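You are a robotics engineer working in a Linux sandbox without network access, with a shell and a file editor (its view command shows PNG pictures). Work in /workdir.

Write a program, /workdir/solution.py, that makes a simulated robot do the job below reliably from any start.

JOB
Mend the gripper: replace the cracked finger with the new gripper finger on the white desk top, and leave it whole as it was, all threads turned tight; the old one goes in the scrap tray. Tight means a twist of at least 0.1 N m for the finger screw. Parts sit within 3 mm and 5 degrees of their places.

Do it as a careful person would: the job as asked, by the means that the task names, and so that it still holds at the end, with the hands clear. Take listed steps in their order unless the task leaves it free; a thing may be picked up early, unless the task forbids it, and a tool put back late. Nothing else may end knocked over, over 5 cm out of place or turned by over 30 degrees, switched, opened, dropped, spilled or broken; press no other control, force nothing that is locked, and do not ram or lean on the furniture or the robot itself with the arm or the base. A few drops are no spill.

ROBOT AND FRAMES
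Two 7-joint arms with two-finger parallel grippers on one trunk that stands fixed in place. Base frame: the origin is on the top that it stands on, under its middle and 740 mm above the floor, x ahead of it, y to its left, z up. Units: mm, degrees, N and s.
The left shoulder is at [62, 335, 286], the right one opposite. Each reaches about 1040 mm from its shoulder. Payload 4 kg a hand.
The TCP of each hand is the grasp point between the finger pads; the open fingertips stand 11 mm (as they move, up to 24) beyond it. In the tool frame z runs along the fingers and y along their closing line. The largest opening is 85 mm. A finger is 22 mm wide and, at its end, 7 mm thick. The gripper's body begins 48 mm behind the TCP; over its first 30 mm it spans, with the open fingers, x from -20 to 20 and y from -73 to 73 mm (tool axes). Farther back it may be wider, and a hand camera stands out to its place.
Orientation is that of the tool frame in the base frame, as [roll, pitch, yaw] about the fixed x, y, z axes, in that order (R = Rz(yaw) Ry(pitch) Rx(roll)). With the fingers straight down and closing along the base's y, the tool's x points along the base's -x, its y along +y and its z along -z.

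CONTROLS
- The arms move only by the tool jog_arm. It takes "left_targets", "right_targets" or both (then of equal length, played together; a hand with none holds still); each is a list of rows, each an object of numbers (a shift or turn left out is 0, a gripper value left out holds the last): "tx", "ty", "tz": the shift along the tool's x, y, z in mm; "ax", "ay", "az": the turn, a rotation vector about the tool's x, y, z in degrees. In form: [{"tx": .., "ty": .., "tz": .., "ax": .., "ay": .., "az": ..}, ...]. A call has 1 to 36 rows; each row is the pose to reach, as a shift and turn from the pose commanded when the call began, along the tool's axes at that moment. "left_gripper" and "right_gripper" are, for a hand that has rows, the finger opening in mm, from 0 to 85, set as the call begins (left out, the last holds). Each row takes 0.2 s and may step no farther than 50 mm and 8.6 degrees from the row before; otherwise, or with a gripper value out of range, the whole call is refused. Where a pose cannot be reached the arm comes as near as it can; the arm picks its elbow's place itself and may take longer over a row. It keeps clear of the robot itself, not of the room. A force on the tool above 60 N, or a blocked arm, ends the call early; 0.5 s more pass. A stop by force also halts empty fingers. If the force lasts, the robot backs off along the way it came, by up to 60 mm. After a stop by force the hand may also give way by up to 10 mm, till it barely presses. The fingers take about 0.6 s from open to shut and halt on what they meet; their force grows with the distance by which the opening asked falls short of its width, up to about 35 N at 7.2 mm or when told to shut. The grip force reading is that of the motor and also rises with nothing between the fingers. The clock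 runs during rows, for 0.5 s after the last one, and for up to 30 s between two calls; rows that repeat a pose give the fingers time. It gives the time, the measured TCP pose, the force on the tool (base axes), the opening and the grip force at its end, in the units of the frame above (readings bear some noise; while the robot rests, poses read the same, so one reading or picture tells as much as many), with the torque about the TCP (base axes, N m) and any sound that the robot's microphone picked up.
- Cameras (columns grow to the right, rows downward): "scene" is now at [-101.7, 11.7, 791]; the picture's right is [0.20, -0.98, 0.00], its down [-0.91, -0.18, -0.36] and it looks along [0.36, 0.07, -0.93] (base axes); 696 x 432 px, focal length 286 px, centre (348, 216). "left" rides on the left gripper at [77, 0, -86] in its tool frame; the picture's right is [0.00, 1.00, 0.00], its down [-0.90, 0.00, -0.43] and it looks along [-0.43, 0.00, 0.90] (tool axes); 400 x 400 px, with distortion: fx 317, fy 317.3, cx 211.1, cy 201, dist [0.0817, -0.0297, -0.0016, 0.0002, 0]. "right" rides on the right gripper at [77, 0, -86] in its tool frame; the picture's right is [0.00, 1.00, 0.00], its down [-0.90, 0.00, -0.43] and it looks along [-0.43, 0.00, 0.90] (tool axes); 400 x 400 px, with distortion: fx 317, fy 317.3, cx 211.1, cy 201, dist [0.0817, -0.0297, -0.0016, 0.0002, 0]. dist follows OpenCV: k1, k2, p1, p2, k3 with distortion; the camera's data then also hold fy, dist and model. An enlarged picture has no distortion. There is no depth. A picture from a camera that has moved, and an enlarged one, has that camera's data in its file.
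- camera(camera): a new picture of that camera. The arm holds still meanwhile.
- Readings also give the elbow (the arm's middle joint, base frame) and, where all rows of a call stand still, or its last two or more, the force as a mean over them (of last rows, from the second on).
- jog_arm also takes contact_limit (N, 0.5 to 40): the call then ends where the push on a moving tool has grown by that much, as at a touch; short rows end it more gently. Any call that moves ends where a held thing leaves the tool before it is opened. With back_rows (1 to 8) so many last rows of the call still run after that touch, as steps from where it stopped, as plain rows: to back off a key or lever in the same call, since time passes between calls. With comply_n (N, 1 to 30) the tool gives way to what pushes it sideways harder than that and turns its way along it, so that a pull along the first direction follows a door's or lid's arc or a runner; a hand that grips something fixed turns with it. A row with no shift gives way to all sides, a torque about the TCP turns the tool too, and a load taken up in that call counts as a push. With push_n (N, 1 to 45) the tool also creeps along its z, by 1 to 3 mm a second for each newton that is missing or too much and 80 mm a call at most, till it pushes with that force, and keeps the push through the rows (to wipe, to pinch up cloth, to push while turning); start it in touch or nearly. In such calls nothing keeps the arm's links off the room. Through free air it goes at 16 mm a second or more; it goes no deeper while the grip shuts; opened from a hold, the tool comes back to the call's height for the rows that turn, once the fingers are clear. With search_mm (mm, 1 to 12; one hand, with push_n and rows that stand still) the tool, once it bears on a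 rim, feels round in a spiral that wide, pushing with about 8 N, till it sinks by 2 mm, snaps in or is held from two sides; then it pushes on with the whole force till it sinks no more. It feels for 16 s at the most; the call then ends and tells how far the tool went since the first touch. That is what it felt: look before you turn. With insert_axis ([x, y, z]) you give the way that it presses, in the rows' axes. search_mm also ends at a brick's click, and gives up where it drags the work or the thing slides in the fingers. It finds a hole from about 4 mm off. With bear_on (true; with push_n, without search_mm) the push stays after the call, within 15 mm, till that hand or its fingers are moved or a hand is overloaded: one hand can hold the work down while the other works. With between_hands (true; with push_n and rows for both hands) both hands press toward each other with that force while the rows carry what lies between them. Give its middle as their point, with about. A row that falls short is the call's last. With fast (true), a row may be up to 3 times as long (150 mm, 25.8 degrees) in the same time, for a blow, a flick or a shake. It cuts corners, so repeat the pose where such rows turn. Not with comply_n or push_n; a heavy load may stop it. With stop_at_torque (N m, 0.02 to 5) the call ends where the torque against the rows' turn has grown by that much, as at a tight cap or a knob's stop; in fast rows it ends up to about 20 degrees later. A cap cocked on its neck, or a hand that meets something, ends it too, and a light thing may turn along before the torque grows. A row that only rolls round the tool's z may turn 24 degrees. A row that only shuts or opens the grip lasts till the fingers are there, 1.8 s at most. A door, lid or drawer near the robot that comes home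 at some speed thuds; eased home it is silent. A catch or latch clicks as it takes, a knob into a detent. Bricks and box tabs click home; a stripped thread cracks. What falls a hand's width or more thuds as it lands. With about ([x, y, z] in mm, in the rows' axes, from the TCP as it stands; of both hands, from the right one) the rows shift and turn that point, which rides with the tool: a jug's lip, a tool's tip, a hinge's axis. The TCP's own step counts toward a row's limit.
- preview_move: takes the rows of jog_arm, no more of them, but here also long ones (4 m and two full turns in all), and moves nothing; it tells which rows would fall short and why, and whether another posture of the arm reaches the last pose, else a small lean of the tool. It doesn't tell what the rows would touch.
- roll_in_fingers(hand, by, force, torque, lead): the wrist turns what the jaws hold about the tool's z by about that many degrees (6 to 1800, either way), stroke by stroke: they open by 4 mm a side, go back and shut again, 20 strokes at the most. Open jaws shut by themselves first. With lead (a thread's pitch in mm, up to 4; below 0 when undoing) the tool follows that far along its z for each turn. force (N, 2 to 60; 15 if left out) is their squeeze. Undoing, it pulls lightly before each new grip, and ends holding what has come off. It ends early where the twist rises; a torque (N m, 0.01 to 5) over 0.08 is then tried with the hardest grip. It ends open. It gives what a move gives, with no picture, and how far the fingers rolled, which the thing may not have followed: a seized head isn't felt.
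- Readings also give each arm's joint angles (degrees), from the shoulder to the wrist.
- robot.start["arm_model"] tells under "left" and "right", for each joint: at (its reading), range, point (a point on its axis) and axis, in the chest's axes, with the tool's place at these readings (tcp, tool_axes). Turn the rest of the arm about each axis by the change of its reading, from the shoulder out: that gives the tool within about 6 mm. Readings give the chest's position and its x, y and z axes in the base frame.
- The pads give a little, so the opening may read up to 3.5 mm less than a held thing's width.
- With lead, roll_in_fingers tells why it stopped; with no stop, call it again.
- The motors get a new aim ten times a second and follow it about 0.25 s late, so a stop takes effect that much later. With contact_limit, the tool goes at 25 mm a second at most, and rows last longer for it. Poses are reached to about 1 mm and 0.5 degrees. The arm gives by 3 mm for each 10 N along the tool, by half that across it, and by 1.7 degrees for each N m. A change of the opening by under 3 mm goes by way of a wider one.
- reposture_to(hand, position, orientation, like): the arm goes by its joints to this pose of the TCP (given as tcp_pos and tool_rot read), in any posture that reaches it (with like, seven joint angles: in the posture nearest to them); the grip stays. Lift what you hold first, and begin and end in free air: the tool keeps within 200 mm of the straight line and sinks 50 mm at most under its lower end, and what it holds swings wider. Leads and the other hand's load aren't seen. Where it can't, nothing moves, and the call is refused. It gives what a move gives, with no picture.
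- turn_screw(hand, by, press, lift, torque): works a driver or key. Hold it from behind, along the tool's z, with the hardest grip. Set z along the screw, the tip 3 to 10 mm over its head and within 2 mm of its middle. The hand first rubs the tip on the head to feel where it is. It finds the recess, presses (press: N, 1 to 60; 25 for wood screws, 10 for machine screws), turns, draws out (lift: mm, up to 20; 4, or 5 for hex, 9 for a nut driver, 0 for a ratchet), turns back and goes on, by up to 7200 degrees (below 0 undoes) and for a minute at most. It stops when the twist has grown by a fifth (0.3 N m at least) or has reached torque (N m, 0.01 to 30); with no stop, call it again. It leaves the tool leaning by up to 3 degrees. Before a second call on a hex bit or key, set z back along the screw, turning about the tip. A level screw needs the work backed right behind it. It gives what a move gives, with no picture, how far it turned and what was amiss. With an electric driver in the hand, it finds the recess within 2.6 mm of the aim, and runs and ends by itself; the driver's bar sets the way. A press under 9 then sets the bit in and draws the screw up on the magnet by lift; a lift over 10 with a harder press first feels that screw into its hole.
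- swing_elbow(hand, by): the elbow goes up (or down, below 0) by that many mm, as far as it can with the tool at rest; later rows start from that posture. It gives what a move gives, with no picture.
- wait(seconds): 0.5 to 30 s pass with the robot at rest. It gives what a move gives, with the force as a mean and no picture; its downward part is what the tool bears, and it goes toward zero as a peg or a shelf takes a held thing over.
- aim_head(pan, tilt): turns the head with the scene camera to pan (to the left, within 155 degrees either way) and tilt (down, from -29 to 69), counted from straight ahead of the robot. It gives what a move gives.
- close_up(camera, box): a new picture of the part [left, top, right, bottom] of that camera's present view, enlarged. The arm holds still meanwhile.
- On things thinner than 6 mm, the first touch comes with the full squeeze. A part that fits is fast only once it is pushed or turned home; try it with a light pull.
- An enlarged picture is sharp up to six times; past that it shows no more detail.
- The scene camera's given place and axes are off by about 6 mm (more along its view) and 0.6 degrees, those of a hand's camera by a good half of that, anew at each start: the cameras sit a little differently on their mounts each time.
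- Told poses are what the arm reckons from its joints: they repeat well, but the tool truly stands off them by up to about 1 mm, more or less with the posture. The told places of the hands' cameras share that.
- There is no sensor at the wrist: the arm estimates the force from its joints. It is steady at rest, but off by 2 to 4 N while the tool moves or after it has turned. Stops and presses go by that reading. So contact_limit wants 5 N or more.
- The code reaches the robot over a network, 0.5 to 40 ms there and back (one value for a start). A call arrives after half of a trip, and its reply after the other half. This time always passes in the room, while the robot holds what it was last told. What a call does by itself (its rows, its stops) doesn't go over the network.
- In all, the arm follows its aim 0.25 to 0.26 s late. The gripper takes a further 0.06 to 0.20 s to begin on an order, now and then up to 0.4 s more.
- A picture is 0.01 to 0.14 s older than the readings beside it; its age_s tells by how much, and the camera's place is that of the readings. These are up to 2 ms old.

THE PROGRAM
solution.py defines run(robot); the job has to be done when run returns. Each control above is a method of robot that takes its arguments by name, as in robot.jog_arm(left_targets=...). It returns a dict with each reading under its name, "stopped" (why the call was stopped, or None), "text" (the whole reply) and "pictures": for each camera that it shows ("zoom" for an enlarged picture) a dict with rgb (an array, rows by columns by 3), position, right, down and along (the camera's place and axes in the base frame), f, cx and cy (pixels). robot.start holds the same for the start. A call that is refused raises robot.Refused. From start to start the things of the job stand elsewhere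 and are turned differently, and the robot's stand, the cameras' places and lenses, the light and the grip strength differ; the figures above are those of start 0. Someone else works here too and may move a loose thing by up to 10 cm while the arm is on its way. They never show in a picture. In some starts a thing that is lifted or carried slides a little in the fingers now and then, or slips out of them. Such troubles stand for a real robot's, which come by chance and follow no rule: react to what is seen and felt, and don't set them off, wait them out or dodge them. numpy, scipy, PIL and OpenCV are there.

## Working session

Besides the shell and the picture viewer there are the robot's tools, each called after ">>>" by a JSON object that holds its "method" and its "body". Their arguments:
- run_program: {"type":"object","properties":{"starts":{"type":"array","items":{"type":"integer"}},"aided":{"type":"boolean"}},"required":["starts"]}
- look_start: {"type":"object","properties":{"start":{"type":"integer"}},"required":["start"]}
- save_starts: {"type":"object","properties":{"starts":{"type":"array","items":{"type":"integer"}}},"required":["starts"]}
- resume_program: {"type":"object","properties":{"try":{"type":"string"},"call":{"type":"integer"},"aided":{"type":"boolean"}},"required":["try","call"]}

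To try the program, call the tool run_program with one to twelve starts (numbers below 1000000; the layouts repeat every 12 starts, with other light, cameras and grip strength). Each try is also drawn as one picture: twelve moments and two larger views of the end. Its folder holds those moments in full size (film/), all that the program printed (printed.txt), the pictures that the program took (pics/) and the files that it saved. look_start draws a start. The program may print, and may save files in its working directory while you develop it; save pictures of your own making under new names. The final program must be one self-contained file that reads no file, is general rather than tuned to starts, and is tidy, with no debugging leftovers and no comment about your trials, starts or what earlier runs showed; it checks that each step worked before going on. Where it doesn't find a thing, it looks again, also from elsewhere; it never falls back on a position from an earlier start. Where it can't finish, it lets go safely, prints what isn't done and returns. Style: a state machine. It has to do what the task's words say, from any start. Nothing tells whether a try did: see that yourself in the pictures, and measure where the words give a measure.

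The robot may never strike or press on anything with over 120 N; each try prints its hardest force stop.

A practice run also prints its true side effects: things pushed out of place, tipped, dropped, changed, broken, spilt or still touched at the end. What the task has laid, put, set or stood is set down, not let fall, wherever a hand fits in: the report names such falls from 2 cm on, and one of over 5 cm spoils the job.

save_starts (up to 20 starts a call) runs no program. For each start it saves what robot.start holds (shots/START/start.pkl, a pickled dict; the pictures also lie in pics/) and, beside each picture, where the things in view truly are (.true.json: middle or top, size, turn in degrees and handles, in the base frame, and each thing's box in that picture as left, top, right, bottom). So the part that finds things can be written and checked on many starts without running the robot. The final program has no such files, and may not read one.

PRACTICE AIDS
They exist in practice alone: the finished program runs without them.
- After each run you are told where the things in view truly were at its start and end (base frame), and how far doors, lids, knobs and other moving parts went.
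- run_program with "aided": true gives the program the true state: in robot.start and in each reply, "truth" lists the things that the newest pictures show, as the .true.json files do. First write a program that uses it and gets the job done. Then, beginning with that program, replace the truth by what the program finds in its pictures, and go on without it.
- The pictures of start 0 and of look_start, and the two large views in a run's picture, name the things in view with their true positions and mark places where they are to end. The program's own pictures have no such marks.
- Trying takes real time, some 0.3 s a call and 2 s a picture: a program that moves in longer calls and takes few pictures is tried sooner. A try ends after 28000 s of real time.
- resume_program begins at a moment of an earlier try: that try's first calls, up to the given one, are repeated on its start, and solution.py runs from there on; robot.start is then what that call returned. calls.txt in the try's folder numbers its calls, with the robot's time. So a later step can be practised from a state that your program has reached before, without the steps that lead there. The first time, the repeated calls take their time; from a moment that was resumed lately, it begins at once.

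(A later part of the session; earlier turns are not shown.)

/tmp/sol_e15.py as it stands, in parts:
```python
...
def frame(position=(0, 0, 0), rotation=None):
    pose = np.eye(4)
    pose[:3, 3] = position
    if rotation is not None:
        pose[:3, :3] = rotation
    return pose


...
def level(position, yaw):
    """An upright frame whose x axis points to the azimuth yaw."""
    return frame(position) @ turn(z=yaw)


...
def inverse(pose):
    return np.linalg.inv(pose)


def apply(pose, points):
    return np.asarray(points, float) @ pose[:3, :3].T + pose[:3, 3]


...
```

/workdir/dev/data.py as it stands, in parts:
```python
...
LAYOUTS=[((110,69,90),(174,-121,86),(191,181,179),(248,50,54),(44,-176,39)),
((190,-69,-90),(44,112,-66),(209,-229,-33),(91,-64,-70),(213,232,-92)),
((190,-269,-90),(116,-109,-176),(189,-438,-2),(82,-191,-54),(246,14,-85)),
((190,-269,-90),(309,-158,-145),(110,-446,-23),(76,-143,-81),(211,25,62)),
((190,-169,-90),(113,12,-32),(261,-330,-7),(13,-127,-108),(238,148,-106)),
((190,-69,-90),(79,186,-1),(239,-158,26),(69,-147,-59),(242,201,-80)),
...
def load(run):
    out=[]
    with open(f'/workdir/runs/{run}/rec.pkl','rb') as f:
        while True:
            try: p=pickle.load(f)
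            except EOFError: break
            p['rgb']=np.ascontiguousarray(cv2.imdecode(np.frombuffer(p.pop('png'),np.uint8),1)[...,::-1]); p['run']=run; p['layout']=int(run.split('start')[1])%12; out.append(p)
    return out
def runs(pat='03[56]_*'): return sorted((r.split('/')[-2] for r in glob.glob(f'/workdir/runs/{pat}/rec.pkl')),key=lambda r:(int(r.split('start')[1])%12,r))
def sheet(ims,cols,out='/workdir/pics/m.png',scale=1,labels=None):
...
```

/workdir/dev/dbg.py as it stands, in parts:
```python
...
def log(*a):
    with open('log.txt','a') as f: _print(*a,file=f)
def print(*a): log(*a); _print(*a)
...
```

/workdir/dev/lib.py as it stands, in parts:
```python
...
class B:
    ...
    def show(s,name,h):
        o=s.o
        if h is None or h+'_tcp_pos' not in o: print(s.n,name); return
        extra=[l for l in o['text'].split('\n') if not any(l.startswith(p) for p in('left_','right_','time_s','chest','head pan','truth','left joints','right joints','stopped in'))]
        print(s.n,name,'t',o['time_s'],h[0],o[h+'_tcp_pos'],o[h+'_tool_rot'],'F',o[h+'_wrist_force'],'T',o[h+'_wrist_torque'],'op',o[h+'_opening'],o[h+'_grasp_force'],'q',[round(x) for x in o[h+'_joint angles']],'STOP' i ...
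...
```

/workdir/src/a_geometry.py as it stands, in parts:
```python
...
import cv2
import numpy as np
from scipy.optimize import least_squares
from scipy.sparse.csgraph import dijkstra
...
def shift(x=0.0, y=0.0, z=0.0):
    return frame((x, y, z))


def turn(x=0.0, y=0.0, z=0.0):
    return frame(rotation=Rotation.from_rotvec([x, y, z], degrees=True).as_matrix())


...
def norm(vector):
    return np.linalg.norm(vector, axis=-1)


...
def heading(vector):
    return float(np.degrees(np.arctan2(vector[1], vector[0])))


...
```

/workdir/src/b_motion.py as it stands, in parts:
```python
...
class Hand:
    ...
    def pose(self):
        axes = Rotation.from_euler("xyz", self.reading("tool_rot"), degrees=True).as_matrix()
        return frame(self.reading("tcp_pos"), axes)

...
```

View /workdir/pics/m.png

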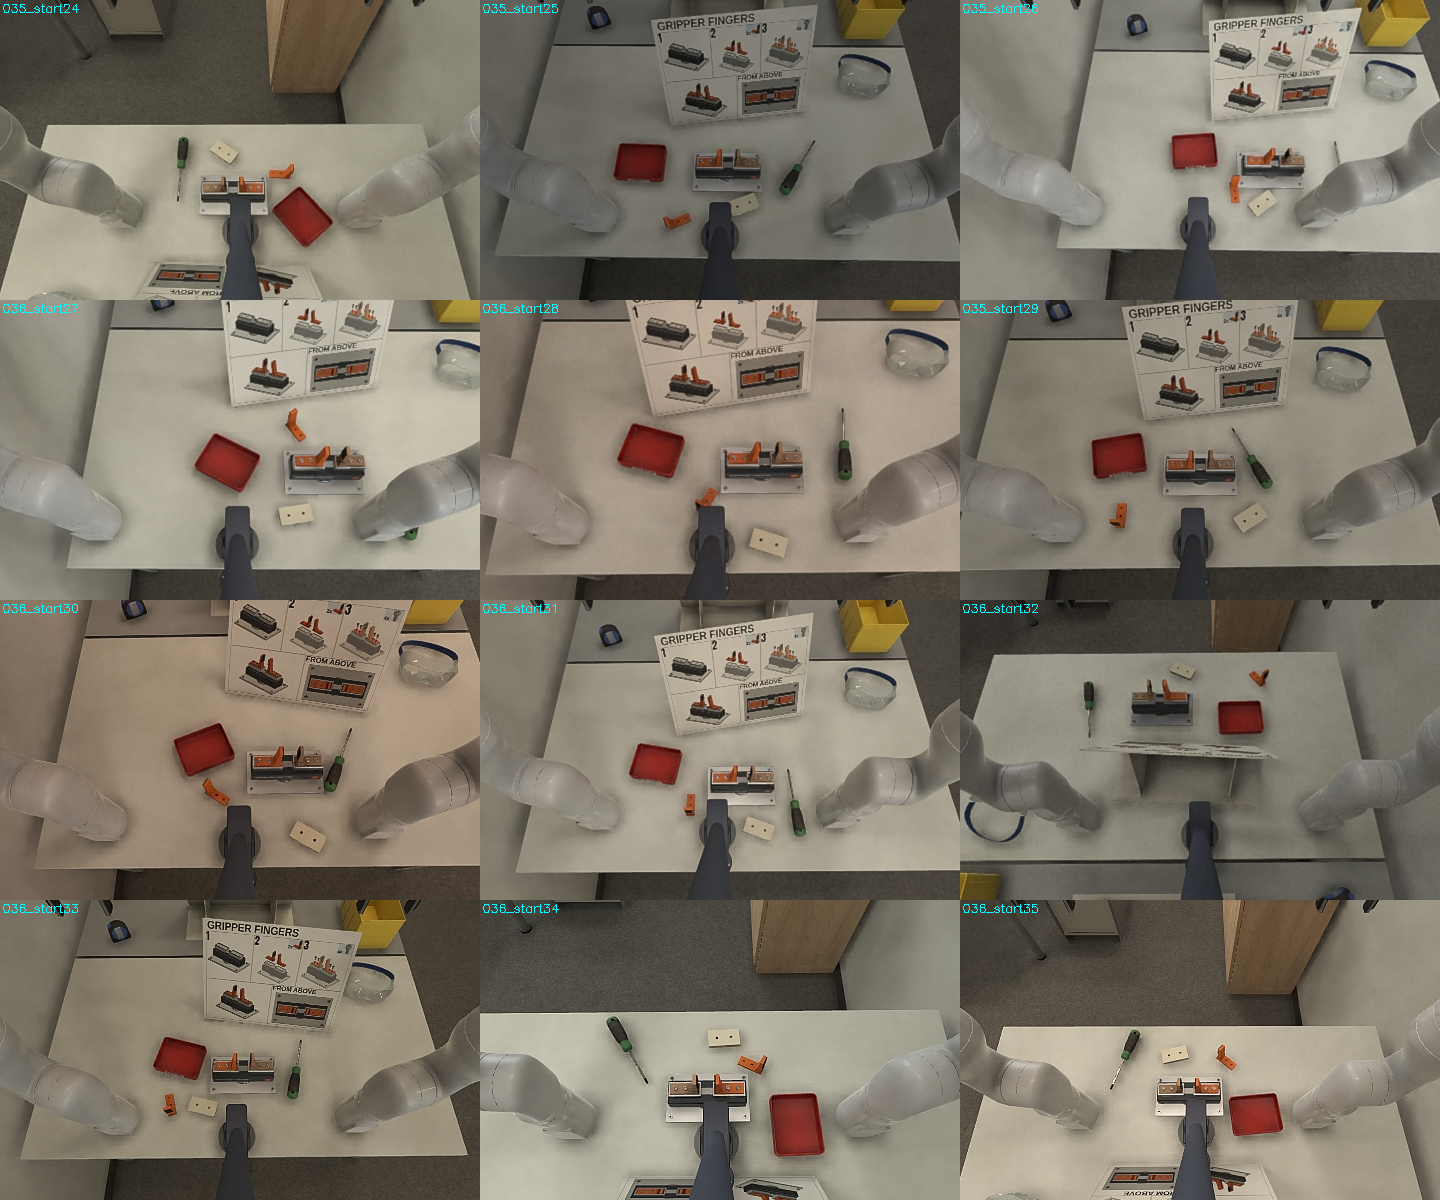

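View /workdir/pics/m2.png

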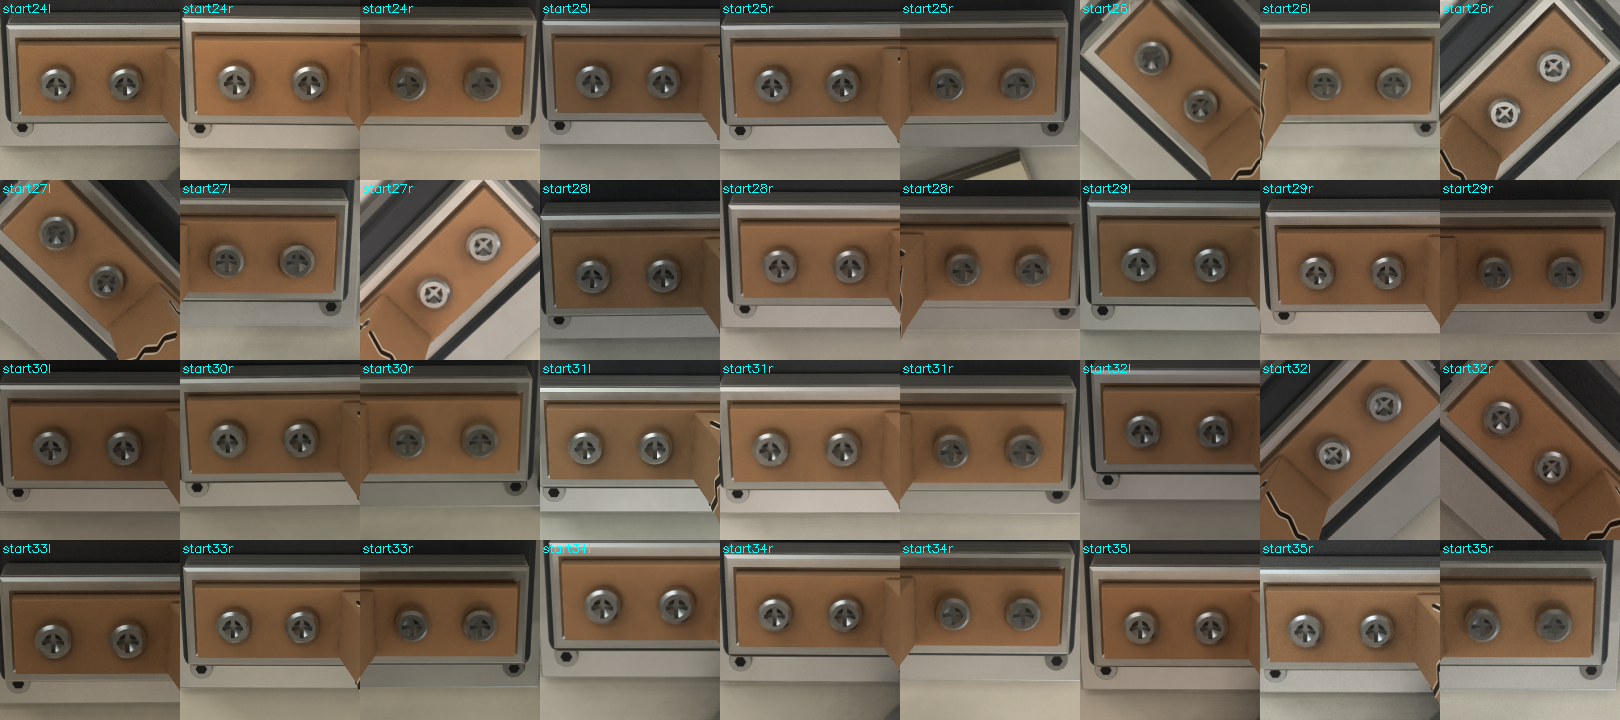

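```bash
cd /workdir; cat dev/e18.py; cat > src/c_vision.py <<'E'

# ---------------------------------------------------------------- pictures

class View:
    """An enlarged picture with its pinhole camera and its white-balanced colours."""

    def __init__(self, picture, correction):
        self.told = camera_pose(picture)
        self.pose = self.told @ correction
        self.focal, self.centre = picture["f"], np.array([picture["cx"], picture["cy"]]) - 0.5
        self.rgb = cv2.GaussianBlur(picture["rgb"].astype(np.float32), (0, 0), 1.0) + 4
        red, green, blue = np.moveaxis(np.log(self.rgb), -1, 0)
        neutral = (np.abs(red - green) < 0.25) & (np.abs(green - blue) < 0.3)
        bright = neutral & (green >= np.median(green[neutral])) if neutral.any() else ~neutral
        self.rgb /= np.median(self.rgb[bright], axis=0)
        red, green, blue = np.moveaxis(np.log(self.rgb), -1, 0)
        self.redness, self.yellowness, self.light = red - green, green - blue, self.rgb.max(-1)

    def pixels(self, points):
        local = apply(inverse(self.pose), points)
        return self.centre + self.focal * local[..., :2] / np.maximum(local[..., 2:], 1.0)

    def ray(self, pixel):
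        return self.pose[:3, :3] @ np.r_[(np.asarray(pixel) - self.centre) / self.focal, 1]

    def ground(self, pixel, height):
        """The point at this height that shows at the pixel."""
        ray = self.ray(pixel)
        return self.pose[:3, 3] + ray * (height - self.pose[2, 3]) / ray[2]

    def sample(self, image, points):
        """The image's values where these points [rows, columns, 3] show."""
        pixels = self.pixels(points).astype(np.float32)
        return cv2.remap(image.astype(np.float32), pixels, None, cv2.INTER_LINEAR, borderMode=cv2.BORDER_REPLICATE)


def camera_pose(picture):
    axes = np.column_stack([picture[name] for name in ("right", "down", "along")])
    return frame(picture["position"], Rotation.from_matrix(axes).as_matrix())
E
cat > dev/env.py <<'E'
import sys; sys.path.insert(0,'/workdir/dev')
import glob as _g
for _f in sorted(_g.glob('/workdir/src/*.py')): exec(compile(open(_f).read(),_f,'exec'))
from data import *
np.set_printoptions(precision=2,suppress=True,linewidth=190)
def tool(p,h=None):
    h=h or p['camera']; r=p['readings']; return frame(r[h+'_tcp_pos'],Rotation.from_euler('xyz',r[h+'_tool_rot'],degrees=True).as_matrix())
E
python3 - <<'E'
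exec(open('dev/env.py').read())
for r in runs():
    D=load(r); C,N,Dr,H,T=LAYOUTS[D[0]['layout']]
    pts=dict(tan=apply(level((*C[:2],82),C[2]),(9,0,0)),intact=apply(level((*C[:2],82),C[2]),(-107,0,0)),new=apply(level((*N[:2],8),N[2]),(9,0,0)),red=(*T[:2],4),green=apply(level((*Dr[:2],22),Dr[2]),(-6,0,0)),grip=apply(level((*Dr[:2],25),Dr[2]),(-50,0,0)),cream=(*H[:2],13))
    out={}
    for p in D[2:]:
        if p['tag'] not in('scene','driver','tray','new','mount','holder'): continue
        v=View(p,np.eye(4))
        for k,P in pts.items():
            u=v.pixels(P).round().astype(int)
            if 10<u[0]<v.rgb.shape[1]-10 and 10<u[1]<v.rgb.shape[0]*(.6 if p['f']<400 else 1)-10: out.setdefault((k,p['camera'][0]=='s'),[]).append([a[u[1],u[0]] for a in(v.redness,v.yellowness,v.light)])
    for sc in(True,False): print(r,'S' if sc else 'H',' '.join(f'{k} {np.median(out[k,sc],0)}' for k in pts if (k,sc) in out))
E
```

```text
def run(robot):
    link,room,L,R=resumed(robot)
    B=L if L.pose[2,3]<350 else R
    tip=np.array([-8.0,-0.2,155.6]); S=(110,89); az=90
    def over(h,a): return downward((S[0],S[1],h),az+a)@frame(-tip)
    def look(): 
        link.call('camera',camera=B.name); print('   tip',link.readings['time_s'],apply(B.pose,tip),round(heading(B.pose[:3,0])),B.reading('wrist_force'),B.reading('wrist_torque'),B.reading('joint angles').round(),[(t['centre'],t['yaw'],t['tilt']) for t in truth(link,'finger screw') if t['centre'][1]>80])
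    def rows(L,**k):
        base=B.aim@frame(tip); rr=[]
        for h,a in L:
            rr.append(dict(zip(("tx", "ty", "tz", "ax", "ay", "az"), map(float, np.round(np.r_[difference(base, over(h,a)@frame(tip))],4)))))
        o=link.call('jog_arm',**{B.name+'_targets':rr},about=tip.tolist(),fast=True,**k); B.aim=B.pose if o['stopped'] else over(*L[-1]); return o['stopped']
    B.move(over(93,0)); B.move(over(89,-50)); look()
    z=83
    for i in range(20):
        rows([(z-2.5,-50),(z-2.5,-42),(z-2.5,-19),(z-2.5,4),(z-2.5,27),(z-2.5,50)]); look(); z=apply(B.pose,tip)[2]
        rows([(z+5,50),(z+5,50),(z+5,30),(z+5,10),(z+5,-10),(z+5,-30),(z+5,-50)])
    rows([(z+5,a) for a in (-30,-10,10,30,50)])
    for i in range(24):
        rows([(z-3,50)])
        st=rows([(z-3,a) for a in (42,19,-4,-27,-50)],stop_at_torque=0.35); look(); z=apply(B.pose,tip)[2]; a=heading(B.pose[:3,0])-az
        print('   tip stop',st)
        B.move(over(z+5,a)); rows([(z+5,x) for x in np.linspace(a,50,6)])
035_start24 S tan [0.22 0.19 0.62] intact [0.2  0.05 0.81] new [0.64 0.67 1.14] red [1.1  0.1  0.77] green [-0.42  0.43  0.51]
035_start24 H tan [0.26 0.27 0.83] intact [0.67 0.76 1.01] new [0.72 0.96 1.09] red [0.98 0.07 0.73] green [-0.43  0.41  0.58] grip [0.05 0.02 0.3 ] cream [0.03 0.07 1.07]
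035_start25 S tan [0.1  0.05 0.7 ] intact [0.09 0.01 0.75] new [0.68 0.65 1.07] red [1.13 0.11 0.88] green [-0.31  0.31  0.51] grip [0.06 0.03 0.31] cream [0.03 0.08 1.07]
035_start25 H tan [0.25 0.26 0.82] intact [0.72 0.96 0.92] new [0.74 0.96 1.09] red [1.13 0.07 0.82] green [-0.45  0.42  0.59] grip [0.04 0.01 0.3 ] cream [0.03 0.08 1.06]
035_start26 S tan [0.26 0.23 0.81] intact [0.67 0.73 1.02] new [0.66 0.67 1.1 ] green [ 0.04 -0.    0.65] grip [0.02 0.   0.62] cream [0.03 0.07 1.09]
035_start26 H tan [0.25 0.25 0.78] intact [0.63 0.56 0.96] new [0.69 0.81 1.09] red [0.99 0.05 0.82] green [-0.4   0.39  0.57] grip [0.02 0.01 0.3 ] cream [0.03 0.07 0.99]
036_start27 S tan [0.27 0.24 0.75] intact [0.69 0.75 0.96] new [0.71 0.86 0.99] red [1.02 0.07 0.86] green [-0.   -0.02  0.64] grip [-0.02 -0.05  0.72] cream [0.04 0.07 1.11]
036_start27 H tan [0.26 0.27 0.77] intact [0.68 0.75 1.09] new [0.72 0.9  1.06] red [1.08 0.07 0.82] green [-0.42  0.4   0.53] grip [0.04 0.02 0.27] cream [0.03 0.07 1.01]
036_start28 S tan [0.26 0.24 0.84] intact [0.57 0.41 0.79] green [-0.01 -0.    0.95] grip [-0.    0.    0.89] cream [0.05 0.1  0.63]
036_start28 H tan [0.26 0.26 0.87] intact [0.72 0.94 0.93] new [0.71 0.67 0.99] red [1.14 0.06 0.81] green [-0.4   0.38  0.54] grip [0.04 0.02 0.27] cream [0.03 0.06 1.05]
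035_start29 S tan [0.26 0.23 0.85] intact [0.64 0.56 1.02] new [0.63 0.64 0.99] grip [-0.    0.01  0.86] cream [0.05 0.12 0.56]
035_start29 H tan [0.26 0.26 0.83] intact [0.7  0.78 0.95] new [0.7  0.78 1.04] red [1.12 0.07 0.82] green [-0.44  0.41  0.54] grip [0.05 0.02 0.31] cream [0.03 0.06 1.1 ]
036_start30 S tan [0.26 0.23 0.77] intact [0.7  0.69 0.94] new [0.68 0.68 0.97] green [-0.38  0.35  0.62] grip [0.06 0.01 0.34] cream [0.03 0.07 1.07]
036_start30 H tan [0.26 0.26 0.82] intact [0.59 0.54 0.76] new [-0.01 -0.07  0.4 ] red [1.11 0.07 0.81] green [-0.44  0.38  0.63] grip [ 0.03 -0.01  0.3 ] cream [0.03 0.08 1.01]
036_start31 S tan [0.25 0.22 0.79] intact [0.65 0.61 1.  ] new [0.65 0.61 1.01] red [1.12 0.08 0.86] green [-0.4   0.36  0.64] grip [0.04 0.02 0.35] cream [0.03 0.07 1.06]
036_start31 H tan [0.25 0.26 0.83] intact [0.7  0.95 0.97] new [0.67 0.69 1.09] red [1.12 0.08 0.81] green [-0.41  0.39  0.6 ] grip [0.03 0.01 0.33] cream [0.03 0.07 1.05]
036_start32 S tan [0.21 0.15 0.82] intact [0.64 0.57 0.97] new [0.74 0.97 1.12] red [1.17 0.07 0.85] green [-0.37  0.36  0.6 ] grip [0.03 0.01 0.31] cream [0.03 0.07 0.99]
036_start32 H tan [0.26 0.26 0.78] intact [0.71 0.85 0.8 ] new [0.73 0.89 1.07] red [1.13 0.04 0.83] green [-0.37  0.35  0.51] grip [ 0.03 -0.    0.26] cream [0.02 0.08 1.01]
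036_start33 S tan [0.2  0.17 0.77] intact [0.31 0.16 1.05] new [0.68 0.77 1.11] red [1.17 0.12 0.88] green [0.02 0.06 0.5 ] grip [0.05 0.04 0.29] cream [0.04 0.1  1.16]
036_start33 H tan [0.27 0.27 0.82] intact [0.67 0.67 0.91] new [0.7  0.77 0.97] red [1.14 0.09 0.85] green [-0.36  0.34  0.58] grip [0.04 0.01 0.28] cream [0.03 0.07 1.06]
036_start34 S tan [0.22 0.2  0.82] intact [0.64 0.6  0.92] new [0.66 0.67 1.12] red [0.99 0.05 0.85] grip [0.04 0.02 0.37] cream [0.04 0.07 1.21]
036_start34 H tan [0.26 0.27 0.76] intact [0.6  0.6  0.89] new [0.68 0.76 0.98] red [0.9  0.03 0.75] green [-0.46  0.42  0.56] grip [0.04 0.04 0.26] cream [0.03 0.07 1.07]
036_start35 S tan [0.2  0.17 0.75] intact [0.38 0.16 0.76] new [0.68 0.77 1.13] red [1.   0.05 0.83] green [-0.32  0.31  0.63] grip [ 0.03 -0.01  0.71]
036_start35 H tan [0.26 0.27 0.8 ] intact [0.71 0.98 0.99] new [0.71 0.85 0.99] red [1.02 0.07 0.69] green [-0.42  0.42  0.53] grip [0.05 0.01 0.3 ] cream [0.04 0.07 1.08]
```

```bash
cd /workdir; sed -i 's/from scipy.optimize import least_squares/from scipy.optimize import least_squares, minimize/' src/a_geometry.py
cat > src/c_vision.py <<'E'

# ---------------------------------------------------------------- pictures

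def camera_pose(picture):
    axes = np.column_stack([picture[name] for name in ("right", "down", "along")])
    return frame(picture["position"], Rotation.from_matrix(axes).as_matrix())


class View:
    """An enlarged picture with its pinhole camera and its white-balanced colours."""

    def __init__(self, picture, correction):
        self.told = camera_pose(picture)
        self.pose = self.told @ correction
        self.focal, self.centre = picture["f"], np.array([picture["cx"], picture["cy"]]) - 0.5
        self.rgb = cv2.GaussianBlur(picture["rgb"].astype(np.float32), (0, 0), 1.0) + 4
        red, green, blue = np.moveaxis(np.log(self.rgb), -1, 0)
        neutral = (np.abs(red - green) < 0.22) & (np.abs(green - blue) < 0.3)
        if neutral.mean() > 0.05:
            self.rgb /= np.median(self.rgb[neutral & (green >= np.median(green[neutral]))], axis=0)
        else:
            self.rgb /= np.percentile(self.rgb.max(-1), 90)
        red, green, blue = np.moveaxis(np.log(self.rgb), -1, 0)
        self.redness, self.yellowness, self.light = red - green, green - blue, self.rgb.max(-1)

    def mask(self, colour):
        (least_red, most_red), (least_yellow, most_yellow) = COLOURS[colour]
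        return ((self.redness > least_red) & (self.redness < most_red) & (self.light > 0.2)
                & (self.yellowness > least_yellow) & (self.yellowness < most_yellow))

    def pixels(self, points):
        local = (np.asarray(points) - self.pose[:3, 3]) @ self.pose[:3, :3]
        return self.centre + self.focal * local[..., :2] / np.maximum(local[..., 2:], 1.0)

    def ray(self, pixel):
        return self.pose[:3, :3] @ np.r_[(np.asarray(pixel) - self.centre) / self.focal, 1]

    def ground(self, pixel, height):
        """The point at this height that shows at the pixel."""
        ray = self.ray(pixel)
        return self.pose[:3, 3] + ray * (height - self.pose[2, 3]) / min(ray[2], -0.05)

    def pixel_size(self, point):
        return abs((point - self.pose[:3, 3]) @ self.pose[:3, 2]) / self.focal

    def sample(self, image, points):
        """The image's values where these points show."""
        columns, rows = np.moveaxis(self.pixels(points), -1, 0)
        return ndimage.map_coordinates(image.astype(np.float32), (rows, columns), order=1, mode="nearest")

    def blobs(self, colour, height, least, most):
        """(mask, corner, middle) of each patch of this colour whose area in mm2 lies in the range."""
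        mask = cv2.morphologyEx(self.mask(colour).astype(np.uint8), cv2.MORPH_OPEN, np.ones((3, 3)))
        if colour == "tan":
            mask = cv2.morphologyEx(mask, cv2.MORPH_CLOSE, np.ones((5, 5)))
        labels = ndimage.label(ndimage.binary_fill_holes(mask))[0]
        for index, (rows, columns) in enumerate(ndimage.find_objects(labels), 1):
            patch, corner = labels[rows, columns] == index, np.array([columns.start, rows.start])
            middle = self.ground(corner + ndimage.center_of_mass(patch)[::-1], height)
            if least < patch.sum() * self.pixel_size(middle) ** 2 < most:
                yield patch, corner, middle


# ---------------------------------------------------------------- the things and how they are found
# A finger's frame lies under the middle of its foot; x points away from its upright.

def prism(profile, width):
    return np.array([(x, y, z) for x, z in profile for y in (-width / 2, width / 2)], float)


def resting(solids, rotation):
    """The frame of solids that lie so turned on a level, with their middle above the origin."""
    corners = apply(rotation, np.vstack(solids))
    return shift(*-corners[:, :2].mean(0), -corners[:, 2].min()) @ rotation


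COLOURS = {"orange": ((0.38, 1.2), (0.28, 2.0)), "tan": ((0.14, 0.42), (0.11, 0.6)),
           "red": ((0.5, 2.5), (-0.3, 0.3)), "green": ((-1.5, -0.18), (0.15, 1.2))}
FINGER = [prism([(-32, 0), (32, 0), (32, 8), (-32, 8)], 24),
          prism([(-29, 8), (-15, 8), (-23, 70), (-29, 70)], 24)]
FINGER_RESTS = [resting(FINGER, rotation) for rotation in
                (turn(), turn(x=90), turn(x=-90), turn(y=-90), turn(y=131.5))]
FOOT = 8.0                      # thickness of a finger's foot
HOLES = np.array([(20, 0, FOOT), (-2, 0, FOOT)], float)     # the outer and the inner one
POCKET_FLOOR = 74.0
OTHER_FINGER = shift(x=-98) @ turn(z=180)
TRAY = [prism([(-68, 0), (68, 0), (70, 28), (-70, 28)], 109)]
TRAY_FLOOR = 4.0


def match(view, blob, solids, rests, height):
    """(overlap, pose) of the placement of the solids on a level that best explains the blob."""
    patch, corner, middle = blob
    scale = min(1.0, 70 / max(patch.shape))
    margin = int(max(patch.shape) * 0.4) + 4
    seen = cv2.resize(np.pad(patch, margin).astype(np.float32), None, fx=scale, fy=scale, interpolation=cv2.INTER_AREA)
    seen = cv2.GaussianBlur(seen, (0, 0), 1.0)

    def drawn(pose):
        canvas = np.zeros(seen.shape, np.uint8)
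        for corners in solids:
            outline = (view.pixels(apply(pose, corners)) - corner + margin + 0.5) * scale - 0.5
            cv2.fillConvexPoly(canvas, cv2.convexHull(np.int32(outline * 16)), 255, cv2.LINE_AA, 4)
        return cv2.GaussianBlur(canvas.astype(np.float32) / 255, (0, 0), 1.0)

    def misfit(place, rest):
        shape = drawn(level((*place[:2], height), place[2]) @ rest)
        return 1 - 2 * (shape * seen).sum() / ((shape ** 2).sum() + (seen ** 2).sum())

    def centred(yaw, rest):
        moments = cv2.moments(drawn(level((*middle[:2], height), yaw) @ rest))
        pixel = np.array([moments["m10"], moments["m01"]]) / max(moments["m00"], 1e-6)
        shown = view.ground((pixel + 0.5) / scale - 0.5 + corner - margin, middle[2])
        return np.r_[2 * middle[:2] - shown[:2], yaw]

    guesses = sorted(((centred(yaw, rest), rest) for rest in rests for yaw in range(0, 360, 15)),
                     key=lambda guess: misfit(*guess))
    fits = [(minimize(misfit, place, (rest,), "Nelder-Mead", options={
        "initial_simplex": place + np.vstack([np.zeros(3), np.diag([2, 2, 6])]), "xatol": 0.15, "fatol": 1e-4}), rest)
        for place, rest in guesses[:3]]
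    fit, rest = min(fits, key=lambda fit: fit[0].fun)
    return 1 - fit.fun, level((*fit.x[:2], height), fit.x[2]) @ rest


def find_fingers(view, colour, height=0.0, rests=FINGER_RESTS):
    return [match(view, blob, FINGER, rests, height) for blob in view.blobs(colour, height + 18, 500, 4500)]


def find_trays(view):
    return [match(view, blob, TRAY, [turn()], 0.0) for blob in view.blobs("red", 15, 9000, 24000)]


def find_mounts(view):
    """Poses of a mounted tan finger that faces an orange one."""
    tan = view.mask("tan")
    found = []
    for overlap, intact in find_fingers(view, "orange", POCKET_FLOOR, FINGER_RESTS[:1]):
        cracked = intact @ OTHER_FINGER
        foot = [(x, y, FOOT) for x in (-10, 6, 9, 12, 28) for y in (-8, -4, 4, 8)]
        found.append((overlap * min(1.0, 0.5 + view.sample(tan, apply(cracked, foot)).mean()), cracked))
    return found


def find_drivers(view):
    """Frames at the rear end of a screwdriver, x toward its tip: two green bands round a dark grip."""
    bands = [middle for _, _, middle in view.blobs("green", 16, 200, 1400)]
    found = []
    for cap, collar in itertools.permutations(bands, 2):
        if 68 < norm(collar - cap) < 98:
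            pose = level(collar, heading(collar - cap)) @ shift(x=-96)

            def light(along, across):
                return view.sample(view.light, apply(pose, [[(x, y, 0) for y in across] for x in along]))

            grip = (light(range(35, 76, 5), (-4, 0, 4)) < 0.5).mean()
            beyond = light(range(125, 200, 5), np.arange(-12, 13))
            shaft = np.abs(beyond[:, 7:18] - np.median(beyond, axis=1, keepdims=True)).max(1)
            found.append((grip * (0.8 + 0.2 * np.minimum(shaft / 0.25, 1).mean()), pose))
    return found
E
sed -i 's/^import numpy as np$/import numpy as np\nfrom scipy import ndimage/' src/a_geometry.py
cat > dev/v1.py <<'E'
exec(open('/workdir/dev/env.py').read())
import time
def merged(P):
    f=P[0]['f']; lo=np.min([(-p['cx'],-p['cy']) for p in P],0); hi=np.max([(p['rgb'].shape[1]-p['cx'],p['rgb'].shape[0]-p['cy']) for p in P],0)
    W=np.zeros((*np.int32(hi-lo)[::-1],3),np.uint8)
    for p in P:
        s=f/p['f']; cv2.warpAffine(p['rgb'],np.array([[s,0,-s*p['cx']-lo[0]],[0,s,-s*p['cy']-lo[1]]]),W.shape[1::-1],W,cv2.INTER_NEAREST,cv2.BORDER_TRANSPARENT)
    return dict(P[0],rgb=W,cx=-lo[0],cy=-lo[1])
def show(name,found,true,off=0,mod=360):
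    found=sorted(found,key=lambda f:-f[0]); s=[]
    for sc,p in found[:3]:
        c=apply(p,(off,0,0)); s.append('%.2f (%.0f %.0f %.0f%s)'%(sc,c[0]-true[0],c[1]-true[1],(heading(p[:3,0])-true[2]+mod/2)%mod-mod/2,'' if p[2,2]>.99 else ' lying'))
    return name+' '+' '.join(s)
if __name__=='__main__':
  for r in runs():
    D=load(r); C,N,Dr,H,T=LAYOUTS[D[0]['layout']]
    t=time.time(); v=View(merged(D[2:6]),np.eye(4))
    print(r,show('mount',find_mounts(v),C),'|',show('new',find_fingers(v,'orange'),N),'|',show('tray',find_trays(v),T,0,180),'|',show('drv',find_drivers(v),Dr,102),round(time.time()-t,1))
    s=[]
    for p in D[6:]:
        v=View(p,np.eye(4))
        if p['tag']=='driver' and p['f']<400 and len(s)<2: s.append(show('drv',find_drivers(v),Dr,102))
        if p['tag']=='tray' and p['f']<400: s.append(show('tray',find_trays(v),T,0,180))
        if p['tag']=='new': s.append(show('new',find_fingers(v,'orange'),N))
        if p['tag']=='mount' and p['f']<400: s.append(show('mount',find_mounts(v),C))
    print('    ',' | '.join(s))
E
python3 dev/v1.py
```

```text
035_start24 mount 0.98 (-1 -7 2) 0.45 (28 -282 171) 0.26 (-220 -9 177) | new 0.99 (-40 115 3 lying) 0.97 (4 -9 -1) 0.57 (-282 299 5) | tray 0.99 (2 -10 0) | drv 0.97 (11 -6 0) 0.81 (109 -7 -180) 0.5
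     drv 0.99 (6 2 -1) 0.82 (98 -1 179) | drv 1.00 (5 1 1) 0.82 (97 1 -179) | tray 0.99 (0 1 0) | tray 0.98 (1 1 0) | mount 0.80 (7 2 -4) 0.36 (-211 -11 171) 0.33 (-191 -74 -176) | mount 0.77 (3 -7 -2) 0.43 (-219 -4 171) 0.30 (-125 -24 -114) | new 0.98 (0 -1 0) 0.76 (-98 80 78) | new 0.97 (1 -0 1)
035_start25 mount 0.95 (-5 -8 -2) 0.44 (-202 250 -153) 0.32 (90 7 -114) | new 0.97 (173 -90 154) 0.97 (1 -7 1) 0.71 (371 -296 -105 lying) | tray 0.97 (2 -12 -0) | drv 0.98 (-9 -4 -0) 0.81 (-86 47 180) 0.6
     drv 0.94 (-5 7 1) 0.81 (-85 58 -179) | drv 0.94 (-6 7 1) 0.81 (-88 59 -179) | tray 0.99 (1 2 -0) | tray 0.99 (0 1 -0) | mount 0.80 (-8 -0 -4) 0.35 (181 -113 -7) 0.34 (223 -9 169) | mount 0.80 (-5 1 -1) 0.40 (183 -112 -7) 0.34 (226 -8 169) | new 0.98 (1 3 0) | new 0.98 (0 2 1)
035_start26 mount 0.96 (-0 -2 -2) 0.43 (-178 182 -97) 0.31 (119 21 -111) | new 0.97 (108 -84 -95) 0.95 (5 -0 -1) 0.65 (337 -281 -58 lying) | tray 0.97 (8 -2 -0) | drv  0.6
     drv 0.95 (-10 1 -0) 0.81 (-104 5 180) | drv 0.98 (-9 0 -1) 0.81 (-104 5 179) | tray 0.98 (-2 -4 -0) | tray 0.98 (-1 -3 0) | mount 0.80 (-9 1 -4) 0.35 (23 106 87) 0.20 (139 51 -60) | mount 0.83 (-7 -2 -5) 0.39 (26 102 85) 0.22 (137 48 -61) | new 0.97 (-0 3 -2) 0.90 (110 -112 87 lying) 0.48 (398 -83 80) | new 0.97 (-1 3 -1)
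036_start27 mount 0.96 (-4 2 -2) 0.44 (151 190 132) 0.31 (140 70 -102) | new 0.98 (-87 -63 58 lying) 0.96 (1 2 1) 0.66 (143 -69 -69 lying) | tray 0.98 (3 1 -0) | drv  0.6
     drv 0.90 (-10 2 -1) 0.82 (-96 40 179) | tray 0.99 (3 -2 -0) | tray 0.99 (3 -1 -0) | mount 0.85 (-5 -3 -3) 0.42 (29 14 -43) | mount 0.81 (-7 3 -3) 0.45 (27 15 -41) | new 0.98 (0 -4 -1) 0.70 (151 -74 -72 lying) 0.69 (178 72 -12 lying) | new 0.98 (-0 -4 -1)
036_start28 mount 0.97 (2 14 -2) 0.34 (-179 231 -115) 0.33 (105 125 -111) | new 0.97 (114 -107 -55 lying) 0.77 (8 12 1) 0.71 (325 -168 -136 lying) | tray 0.97 (6 12 1) | drv 0.98 (2 20 1) 0.82 (-89 29 -179) 0.7
     drv 0.92 (-7 -2 0) 0.81 (-102 9 -180) | drv 0.97 (-8 -2 -0) 0.82 (-106 10 180) | tray 0.99 (-1 5 0) | tray 1.00 (-0 4 0) | mount 0.80 (-0 1 -2) 0.40 (225 -40 7) 0.37 (220 73 -175) | mount 0.80 (-7 3 -4) 0.37 (208 73 -176) 0.37 (214 -42 7) | new 0.97 (-3 3 1) | new 0.98 (-3 2 1)
035_start29 mount 0.96 (-11 13 -1) 0.42 (-232 242 -86) 0.33 (236 -14 172) | new 0.98 (131 -173 -87 lying) 0.93 (-10 12 1) 0.72 (350 -361 -169 lying) | tray 0.97 (-8 14 1) | drv 0.95 (-13 14 1) 0.81 (-95 -28 -179) 0.7
     drv 0.95 (-7 -5 0) 0.81 (-94 -48 -180) | drv 0.99 (-8 -5 -0) 0.81 (-97 -48 180) | tray 0.99 (-1 0 -1) | tray 1.00 (-0 -1 -0) | mount 0.79 (-7 4 -4) 0.33 (183 -208 -25) 0.31 (134 -37 -96) | mount 0.80 (-1 1 -2) 0.34 (245 -23 168) 0.30 (133 -36 -94) | new 0.98 (-3 -1 -0) | new 0.98 (-3 -1 -1)
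036_start30 mount 0.98 (-3 -3 -1) 0.44 (-33 299 147) 0.35 (246 -44 159) | new 0.97 (94 -140 -145) 0.97 (-1 -3 0) 0.72 (308 -359 -76 lying) | tray 0.98 (-2 -3 0) | drv 0.99 (-3 -3 0) 0.81 (-88 36 -180) 0.7
     drv 0.92 (-6 8 0) 0.81 (-93 48 -180) | drv 0.93 (-6 7 1) 0.82 (-96 48 -179) | tray 1.00 (0 -0 -0) | tray 1.00 (1 -0 -0) | mount 0.80 (-3 3 -2) 0.35 (225 34 175) 0.29 (131 -99 -111) | mount 0.79 (-6 3 -2) 0.34 (223 34 176) 0.29 (139 -71 -135) | new 0.99 (0 -2 0) 0.74 (98 -132 116) | new 0.99 (0 -2 1)
036_start31 mount 0.97 (-1 2 -1) 0.36 (-166 181 -85) 0.32 (128 47 -114) | new 0.97 (83 -132 -88 lying) 0.81 (7 1 -0) 0.67 (327 -276 133 lying) | tray 0.97 (1 -1 1) | drv 1.00 (-3 2 1) 0.81 (-95 -6 -179) 0.6
     drv 0.91 (-9 -1 0) 0.81 (-105 -7 -180) | tray 0.99 (0 5 1) | tray 0.99 (1 4 1) | mount 0.82 (-6 -3 -4) 0.40 (218 81 -175) | mount 0.80 (-3 2 -2) 0.34 (225 -91 -2) | new 0.97 (-1 4 1) 0.94 (57 -86 92 lying) | new 0.97 (-1 4 1)
036_start32 mount 0.89 (-16 -2 4) 0.39 (-20 -409 128) | new 0.91 (-61 314 -29 lying) 0.88 (-6 2 1) | tray 0.97 (-3 -0 0) | drv 0.99 (-4 -8 2) 0.81 (93 8 -178) 0.4
     drv 0.98 (12 -2 0) 0.82 (104 10 -180) | drv 0.97 (11 -1 1) 0.92 (104 11 -179) | tray 0.99 (1 -1 0) | tray 1.00 (1 0 0) | mount 0.77 (11 -4 -4) 0.66 (-7 -28 -69) 0.35 (-116 103 -8) | mount 0.85 (4 -1 -2) 0.33 (-153 -90 173) 0.29 (-88 -134 -142) | new 0.98 (2 -1 -0) | new 0.98 (1 -1 -0)
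036_start33 mount 0.98 (-14 5 -1) 0.42 (-214 216 -70) 0.38 (194 -73 164) | new 0.97 (109 -190 -103 lying) 0.92 (-14 6 1) 0.71 (305 -452 47) | tray 0.98 (-12 7 0) | drv 0.99 (-15 5 1) 0.81 (-106 25 -179) 0.6
     drv 0.97 (-7 3 0) 0.81 (-99 23 -180) | drv 0.99 (-7 3 0) 0.84 (-100 24 -180) | tray 1.00 (-1 -1 -0) | tray 1.00 (-1 -1 -1) | mount 0.77 (5 8 1) 0.35 (210 3 170) | mount 0.80 (-8 -3 -5) 0.33 (189 2 170) | new 0.97 (-1 0 -0) | new 0.96 (-41 -10 180 lying)
036_start34 mount 0.97 (11 4 1) 0.44 (24 -231 152) | new 0.98 (-48 94 24 lying) 0.97 (15 3 -1) | tray 0.99 (13 0 0) | drv 0.97 (19 12 -0) 0.83 (104 64 180) 0.4
     drv 0.91 (12 -5 -1) 0.84 (93 45 179) | drv 0.94 (11 -4 -0) 0.83 (94 47 180) | tray 1.00 (-3 -9 -0) | tray 1.00 (-6 -5 -0) | mount 0.74 (10 -8 -2) 0.37 (-196 -33 175) 0.33 (-173 -109 -170) | mount 0.79 (11 1 -4) 0.38 (-190 -40 176) 0.36 (-187 64 3) | new 0.99 (8 5 -1) 0.89 (-107 106 26 lying) | new 0.99 (7 5 -1)
036_start35 mount 0.95 (-2 6 1) 0.44 (135 -70 -35) | new 0.97 (-90 71 41) 0.96 (-1 7 2) 0.49 (-332 287 -135) | tray 0.98 (2 8 1) | drv 0.99 (5 0 2) 0.82 (96 -28 -178) 0.4
     drv 0.94 (6 -5 0) 0.90 (94 -35 -180) | drv 0.93 (6 -4 0) 0.83 (94 -34 -180) | tray 0.99 (-3 -0 0) | tray 0.99 (0 3 -0) | mount 0.80 (6 -2 -4) 0.40 (-216 4 170) 0.34 (-195 -71 -177) | mount 0.82 (0 0 -1) 0.39 (-222 -1 171) 0.34 (-203 -68 -178) | new 0.97 (-1 2 -1) 0.68 (-123 50 49 lying) | new 0.98 (-1 2 -1)
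```

```bash
cd /workdir; cat >> src/c_vision.py <<'E'


def find_circles(view, pose, middles, diameter, leeway):
    """Screw heads or holes on a finger's foot, looked for about these points of the finger's frame.

    Returns their places in the base frame and how clear each is, from 0 to about 1."""
    cell, radius = 0.15, diameter / 2
    span = np.arange(-leeway - radius - 3, leeway + radius + 3.01, cell)
    grid = np.stack([*np.meshgrid(span, span, indexing="ij"), np.zeros((len(span),) * 2)], -1)
    excess = view.rgb[..., 0] - view.rgb[..., 2]
    tops = np.array([view.sample(excess, apply(pose, middle + grid)) for middle in middles])
    tops /= max(np.percentile(tops, 90), 0.1)
    near = np.arange(-int((radius + 2) / cell), int((radius + 2) / cell) + 1) * cell
    outward = np.hypot(*np.meshgrid(near, near)) - radius
    ring = outward * np.exp(-(outward / 0.7) ** 2) / np.maximum(outward + radius, 1)
    edges = np.array([cv2.filter2D(top, -1, ring / ring[ring > 0].sum()) for top in tops])
    together = ndimage.maximum_filter(edges, (1, 13, 13)).min(0) * (np.abs(grid).max(-1) <= leeway)
    common = grid[np.unravel_index(together.argmax(), together.shape)]
    places, strengths = [], []
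    for middle, edge in zip(middles, edges):
        edge = edge * (norm(grid - common) < 2.8)
        weights = np.maximum(edge - 0.93 * edge.max(), 0) + 1e-12
        places.append(middle + np.average(grid.reshape(-1, 3), 0, weights.ravel()))
        strengths.append(edge.max())
    return apply(pose, places), np.array(strengths)
E
cat > dev/v2.py <<'E'
exec(open('/workdir/dev/env.py').read())
import time
HEAD=float(sys.argv[1]); DIA=float(sys.argv[2])
def solve(obs,F):
    def corr(x): return frame(x[:3])@turn(*x[3:6])
    def res(x):
        P=apply(level((*x[6:8],74),x[8]),HOLES+(0,0,HEAD)); r=[]
        for v,px in obs:
            v.pose=v.told@corr(x); r.append(((v.pixels(P)-px)*v.pixel_size(P[0])).ravel()/0.15)
        return np.r_[np.concatenate(r),x[:3]/3.5,x[3:6]/0.4]
    s=least_squares(res,np.r_[np.zeros(6),F[:2,3],heading(F[:3,0])]); return s.x,s.fun[:-6]*.15
ims=[];R=[];E=[]
for r in runs():
    D=load(r); C=LAYOUTS[D[0]['layout']][0]; F=level((*C[:2],74),C[2])
    for h in('left','right'):
        obs=[];S=[]
        for p in D:
            if p['tag']=='mount' and p['f']>1000 and p['camera']==h:
                v=View(p,np.eye(4)); P,s=find_circles(v,F,HOLES+(0,0,HEAD),DIA,11); obs.append((v,v.pixels(P))); S+=list(s)
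                if h=='left' and len(obs) in(1,3,5):
                    im=p['rgb'].copy()
                    for c in P:
                        a=np.linspace(0,6.28,40); u=v.pixels(c+DIA/2*np.c_[np.cos(a),np.sin(a),0*a])
                        for q in u: cv2.circle(im,np.int32(q+.5),0,(0,255,0))
                    u=np.int32(v.pixels(P[0])); ims.append(im[max(0,u[1]-65):u[1]+65,max(0,u[0]-65):u[0]+65])
        if len(obs)>2:
            x,res=solve(obs,F); R.append(res.std()); E.append(x[6:]-C); print(r,h,len(obs),x[:6],'err',x[6:]-C,'rms %.2f max %.2f'%(res.std(),abs(res).max()),'strength %.2f..%.2f'%(min(S),max(S)))
print(np.mean(R),np.std(E,0),np.mean(E,0)); sheet(ims[:30],6,scale=2)
E
python3 dev/v2.py 3 10.5
```

```text
035_start24 left 5 [-0.43  1.09 -5.92  0.07  0.02  0.02] err [-0.2   0.49  0.02] rms 0.08 max 0.18 strength 0.54..0.70
035_start24 right 5 [ 0.41 -0.08  8.6  -0.13 -0.02 -0.02] err [ 0.29 -1.65 -0.53] rms 0.06 max 0.14 strength 0.55..0.71
035_start25 left 5 [ 1.18  0.74 -0.78 -0.21  0.11  0.03] err [-0.02  0.39 -0.04] rms 0.04 max 0.11 strength 0.57..0.71
035_start25 right 5 [0.6  1.39 0.41 0.12 0.28 0.08] err [-0.63  1.18  0.24] rms 0.13 max 0.23 strength 0.58..0.72
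035_start26 left 4 [-1.95  0.9  -4.14 -0.1  -0.1  -0.01] err [ 0.05  0.1  -0.08] rms 0.06 max 0.12 strength 0.50..0.65
036_start27 left 4 [ 0.99  1.14  0.67 -0.29  0.43  0.21] err [-0.11 -0.3  -0.19] rms 0.06 max 0.12 strength 0.50..0.65
036_start28 left 5 [-0.11 -1.5   0.05  0.52  0.17  0.07] err [ 0.05 -0.33  0.33] rms 0.07 max 0.13 strength 0.51..0.65
036_start28 right 5 [-1.47 -3.9  -0.05 -0.88 -0.11 -0.05] err [-1.28 -0.57 -0.1 ] rms 0.12 max 0.24 strength 0.55..0.64
035_start29 left 5 [-1.77  1.49  1.95  0.24  0.08  0.09] err [-0.39  0.33 -0.48] rms 0.04 max 0.08 strength 0.59..0.71
035_start29 right 5 [ 0.71 -1.41 -1.02  0.09 -0.3  -0.12] err [ 0.08 -0.51  0.06] rms 0.12 max 0.22 strength 0.57..0.69
036_start30 left 5 [ 0.86 -0.28  5.13  0.15  0.05  0.03] err [-0.43  0.3   0.19] rms 0.14 max 0.21 strength 0.53..0.68
036_start30 right 5 [ 1.33  1.    6.31 -0.08  0.1  -0.05] err [-0.52  0.62  0.53] rms 0.11 max 0.20 strength 0.57..0.67
036_start31 left 5 [ 2.44  2.07 -3.35  0.57  0.21  0.06] err [ 0.76  0.09 -0.01] rms 0.05 max 0.11 strength 0.52..0.68
036_start31 right 5 [ 0.79 -0.99  4.29  0.07  0.03  0.04] err [-0.76 -0.83 -0.1 ] rms 0.15 max 0.31 strength 0.54..0.62
036_start32 left 5 [-1.52  4.01  3.22 -0.23 -0.25 -0.03] err [-0.5   0.39 -0.08] rms 0.07 max 0.16 strength 0.59..0.67
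036_start33 left 5 [-1.99 -3.93  9.9   0.09  0.15  0.07] err [ 0.15 -1.56 -0.12] rms 0.07 max 0.13 strength 0.50..0.69
036_start33 right 5 [ 0.75 -0.73 -5.4  -0.38  0.04  0.  ] err [ 0.04 -0.66 -0.08] rms 0.07 max 0.14 strength 0.62..0.76
036_start34 left 5 [-0.84  4.41  8.41 -0.26 -0.61 -0.27] err [ 0.5   0.1  -0.23] rms 0.06 max 0.12 strength 0.61..0.69
036_start34 right 5 [ 0.51  3.44 -1.91 -0.23 -0.06 -0.04] err [ 0.36  0.65 -0.26] rms 0.04 max 0.10 strength 0.60..0.75
036_start35 left 5 [-0.79  0.93 -1.54  0.19 -0.34 -0.13] err [ 0.96  0.66 -0.11] rms 0.11 max 0.22 strength 0.59..0.71
036_start35 right 5 [ 4.17  1.09  1.94  0.36 -0.17 -0.12] err [-1.19 -0.82 -0.09] rms 0.08 max 0.15 strength 0.57..0.70
0.08228551178707727 [0.56 0.72 0.23] [-0.13 -0.09 -0.05]
```

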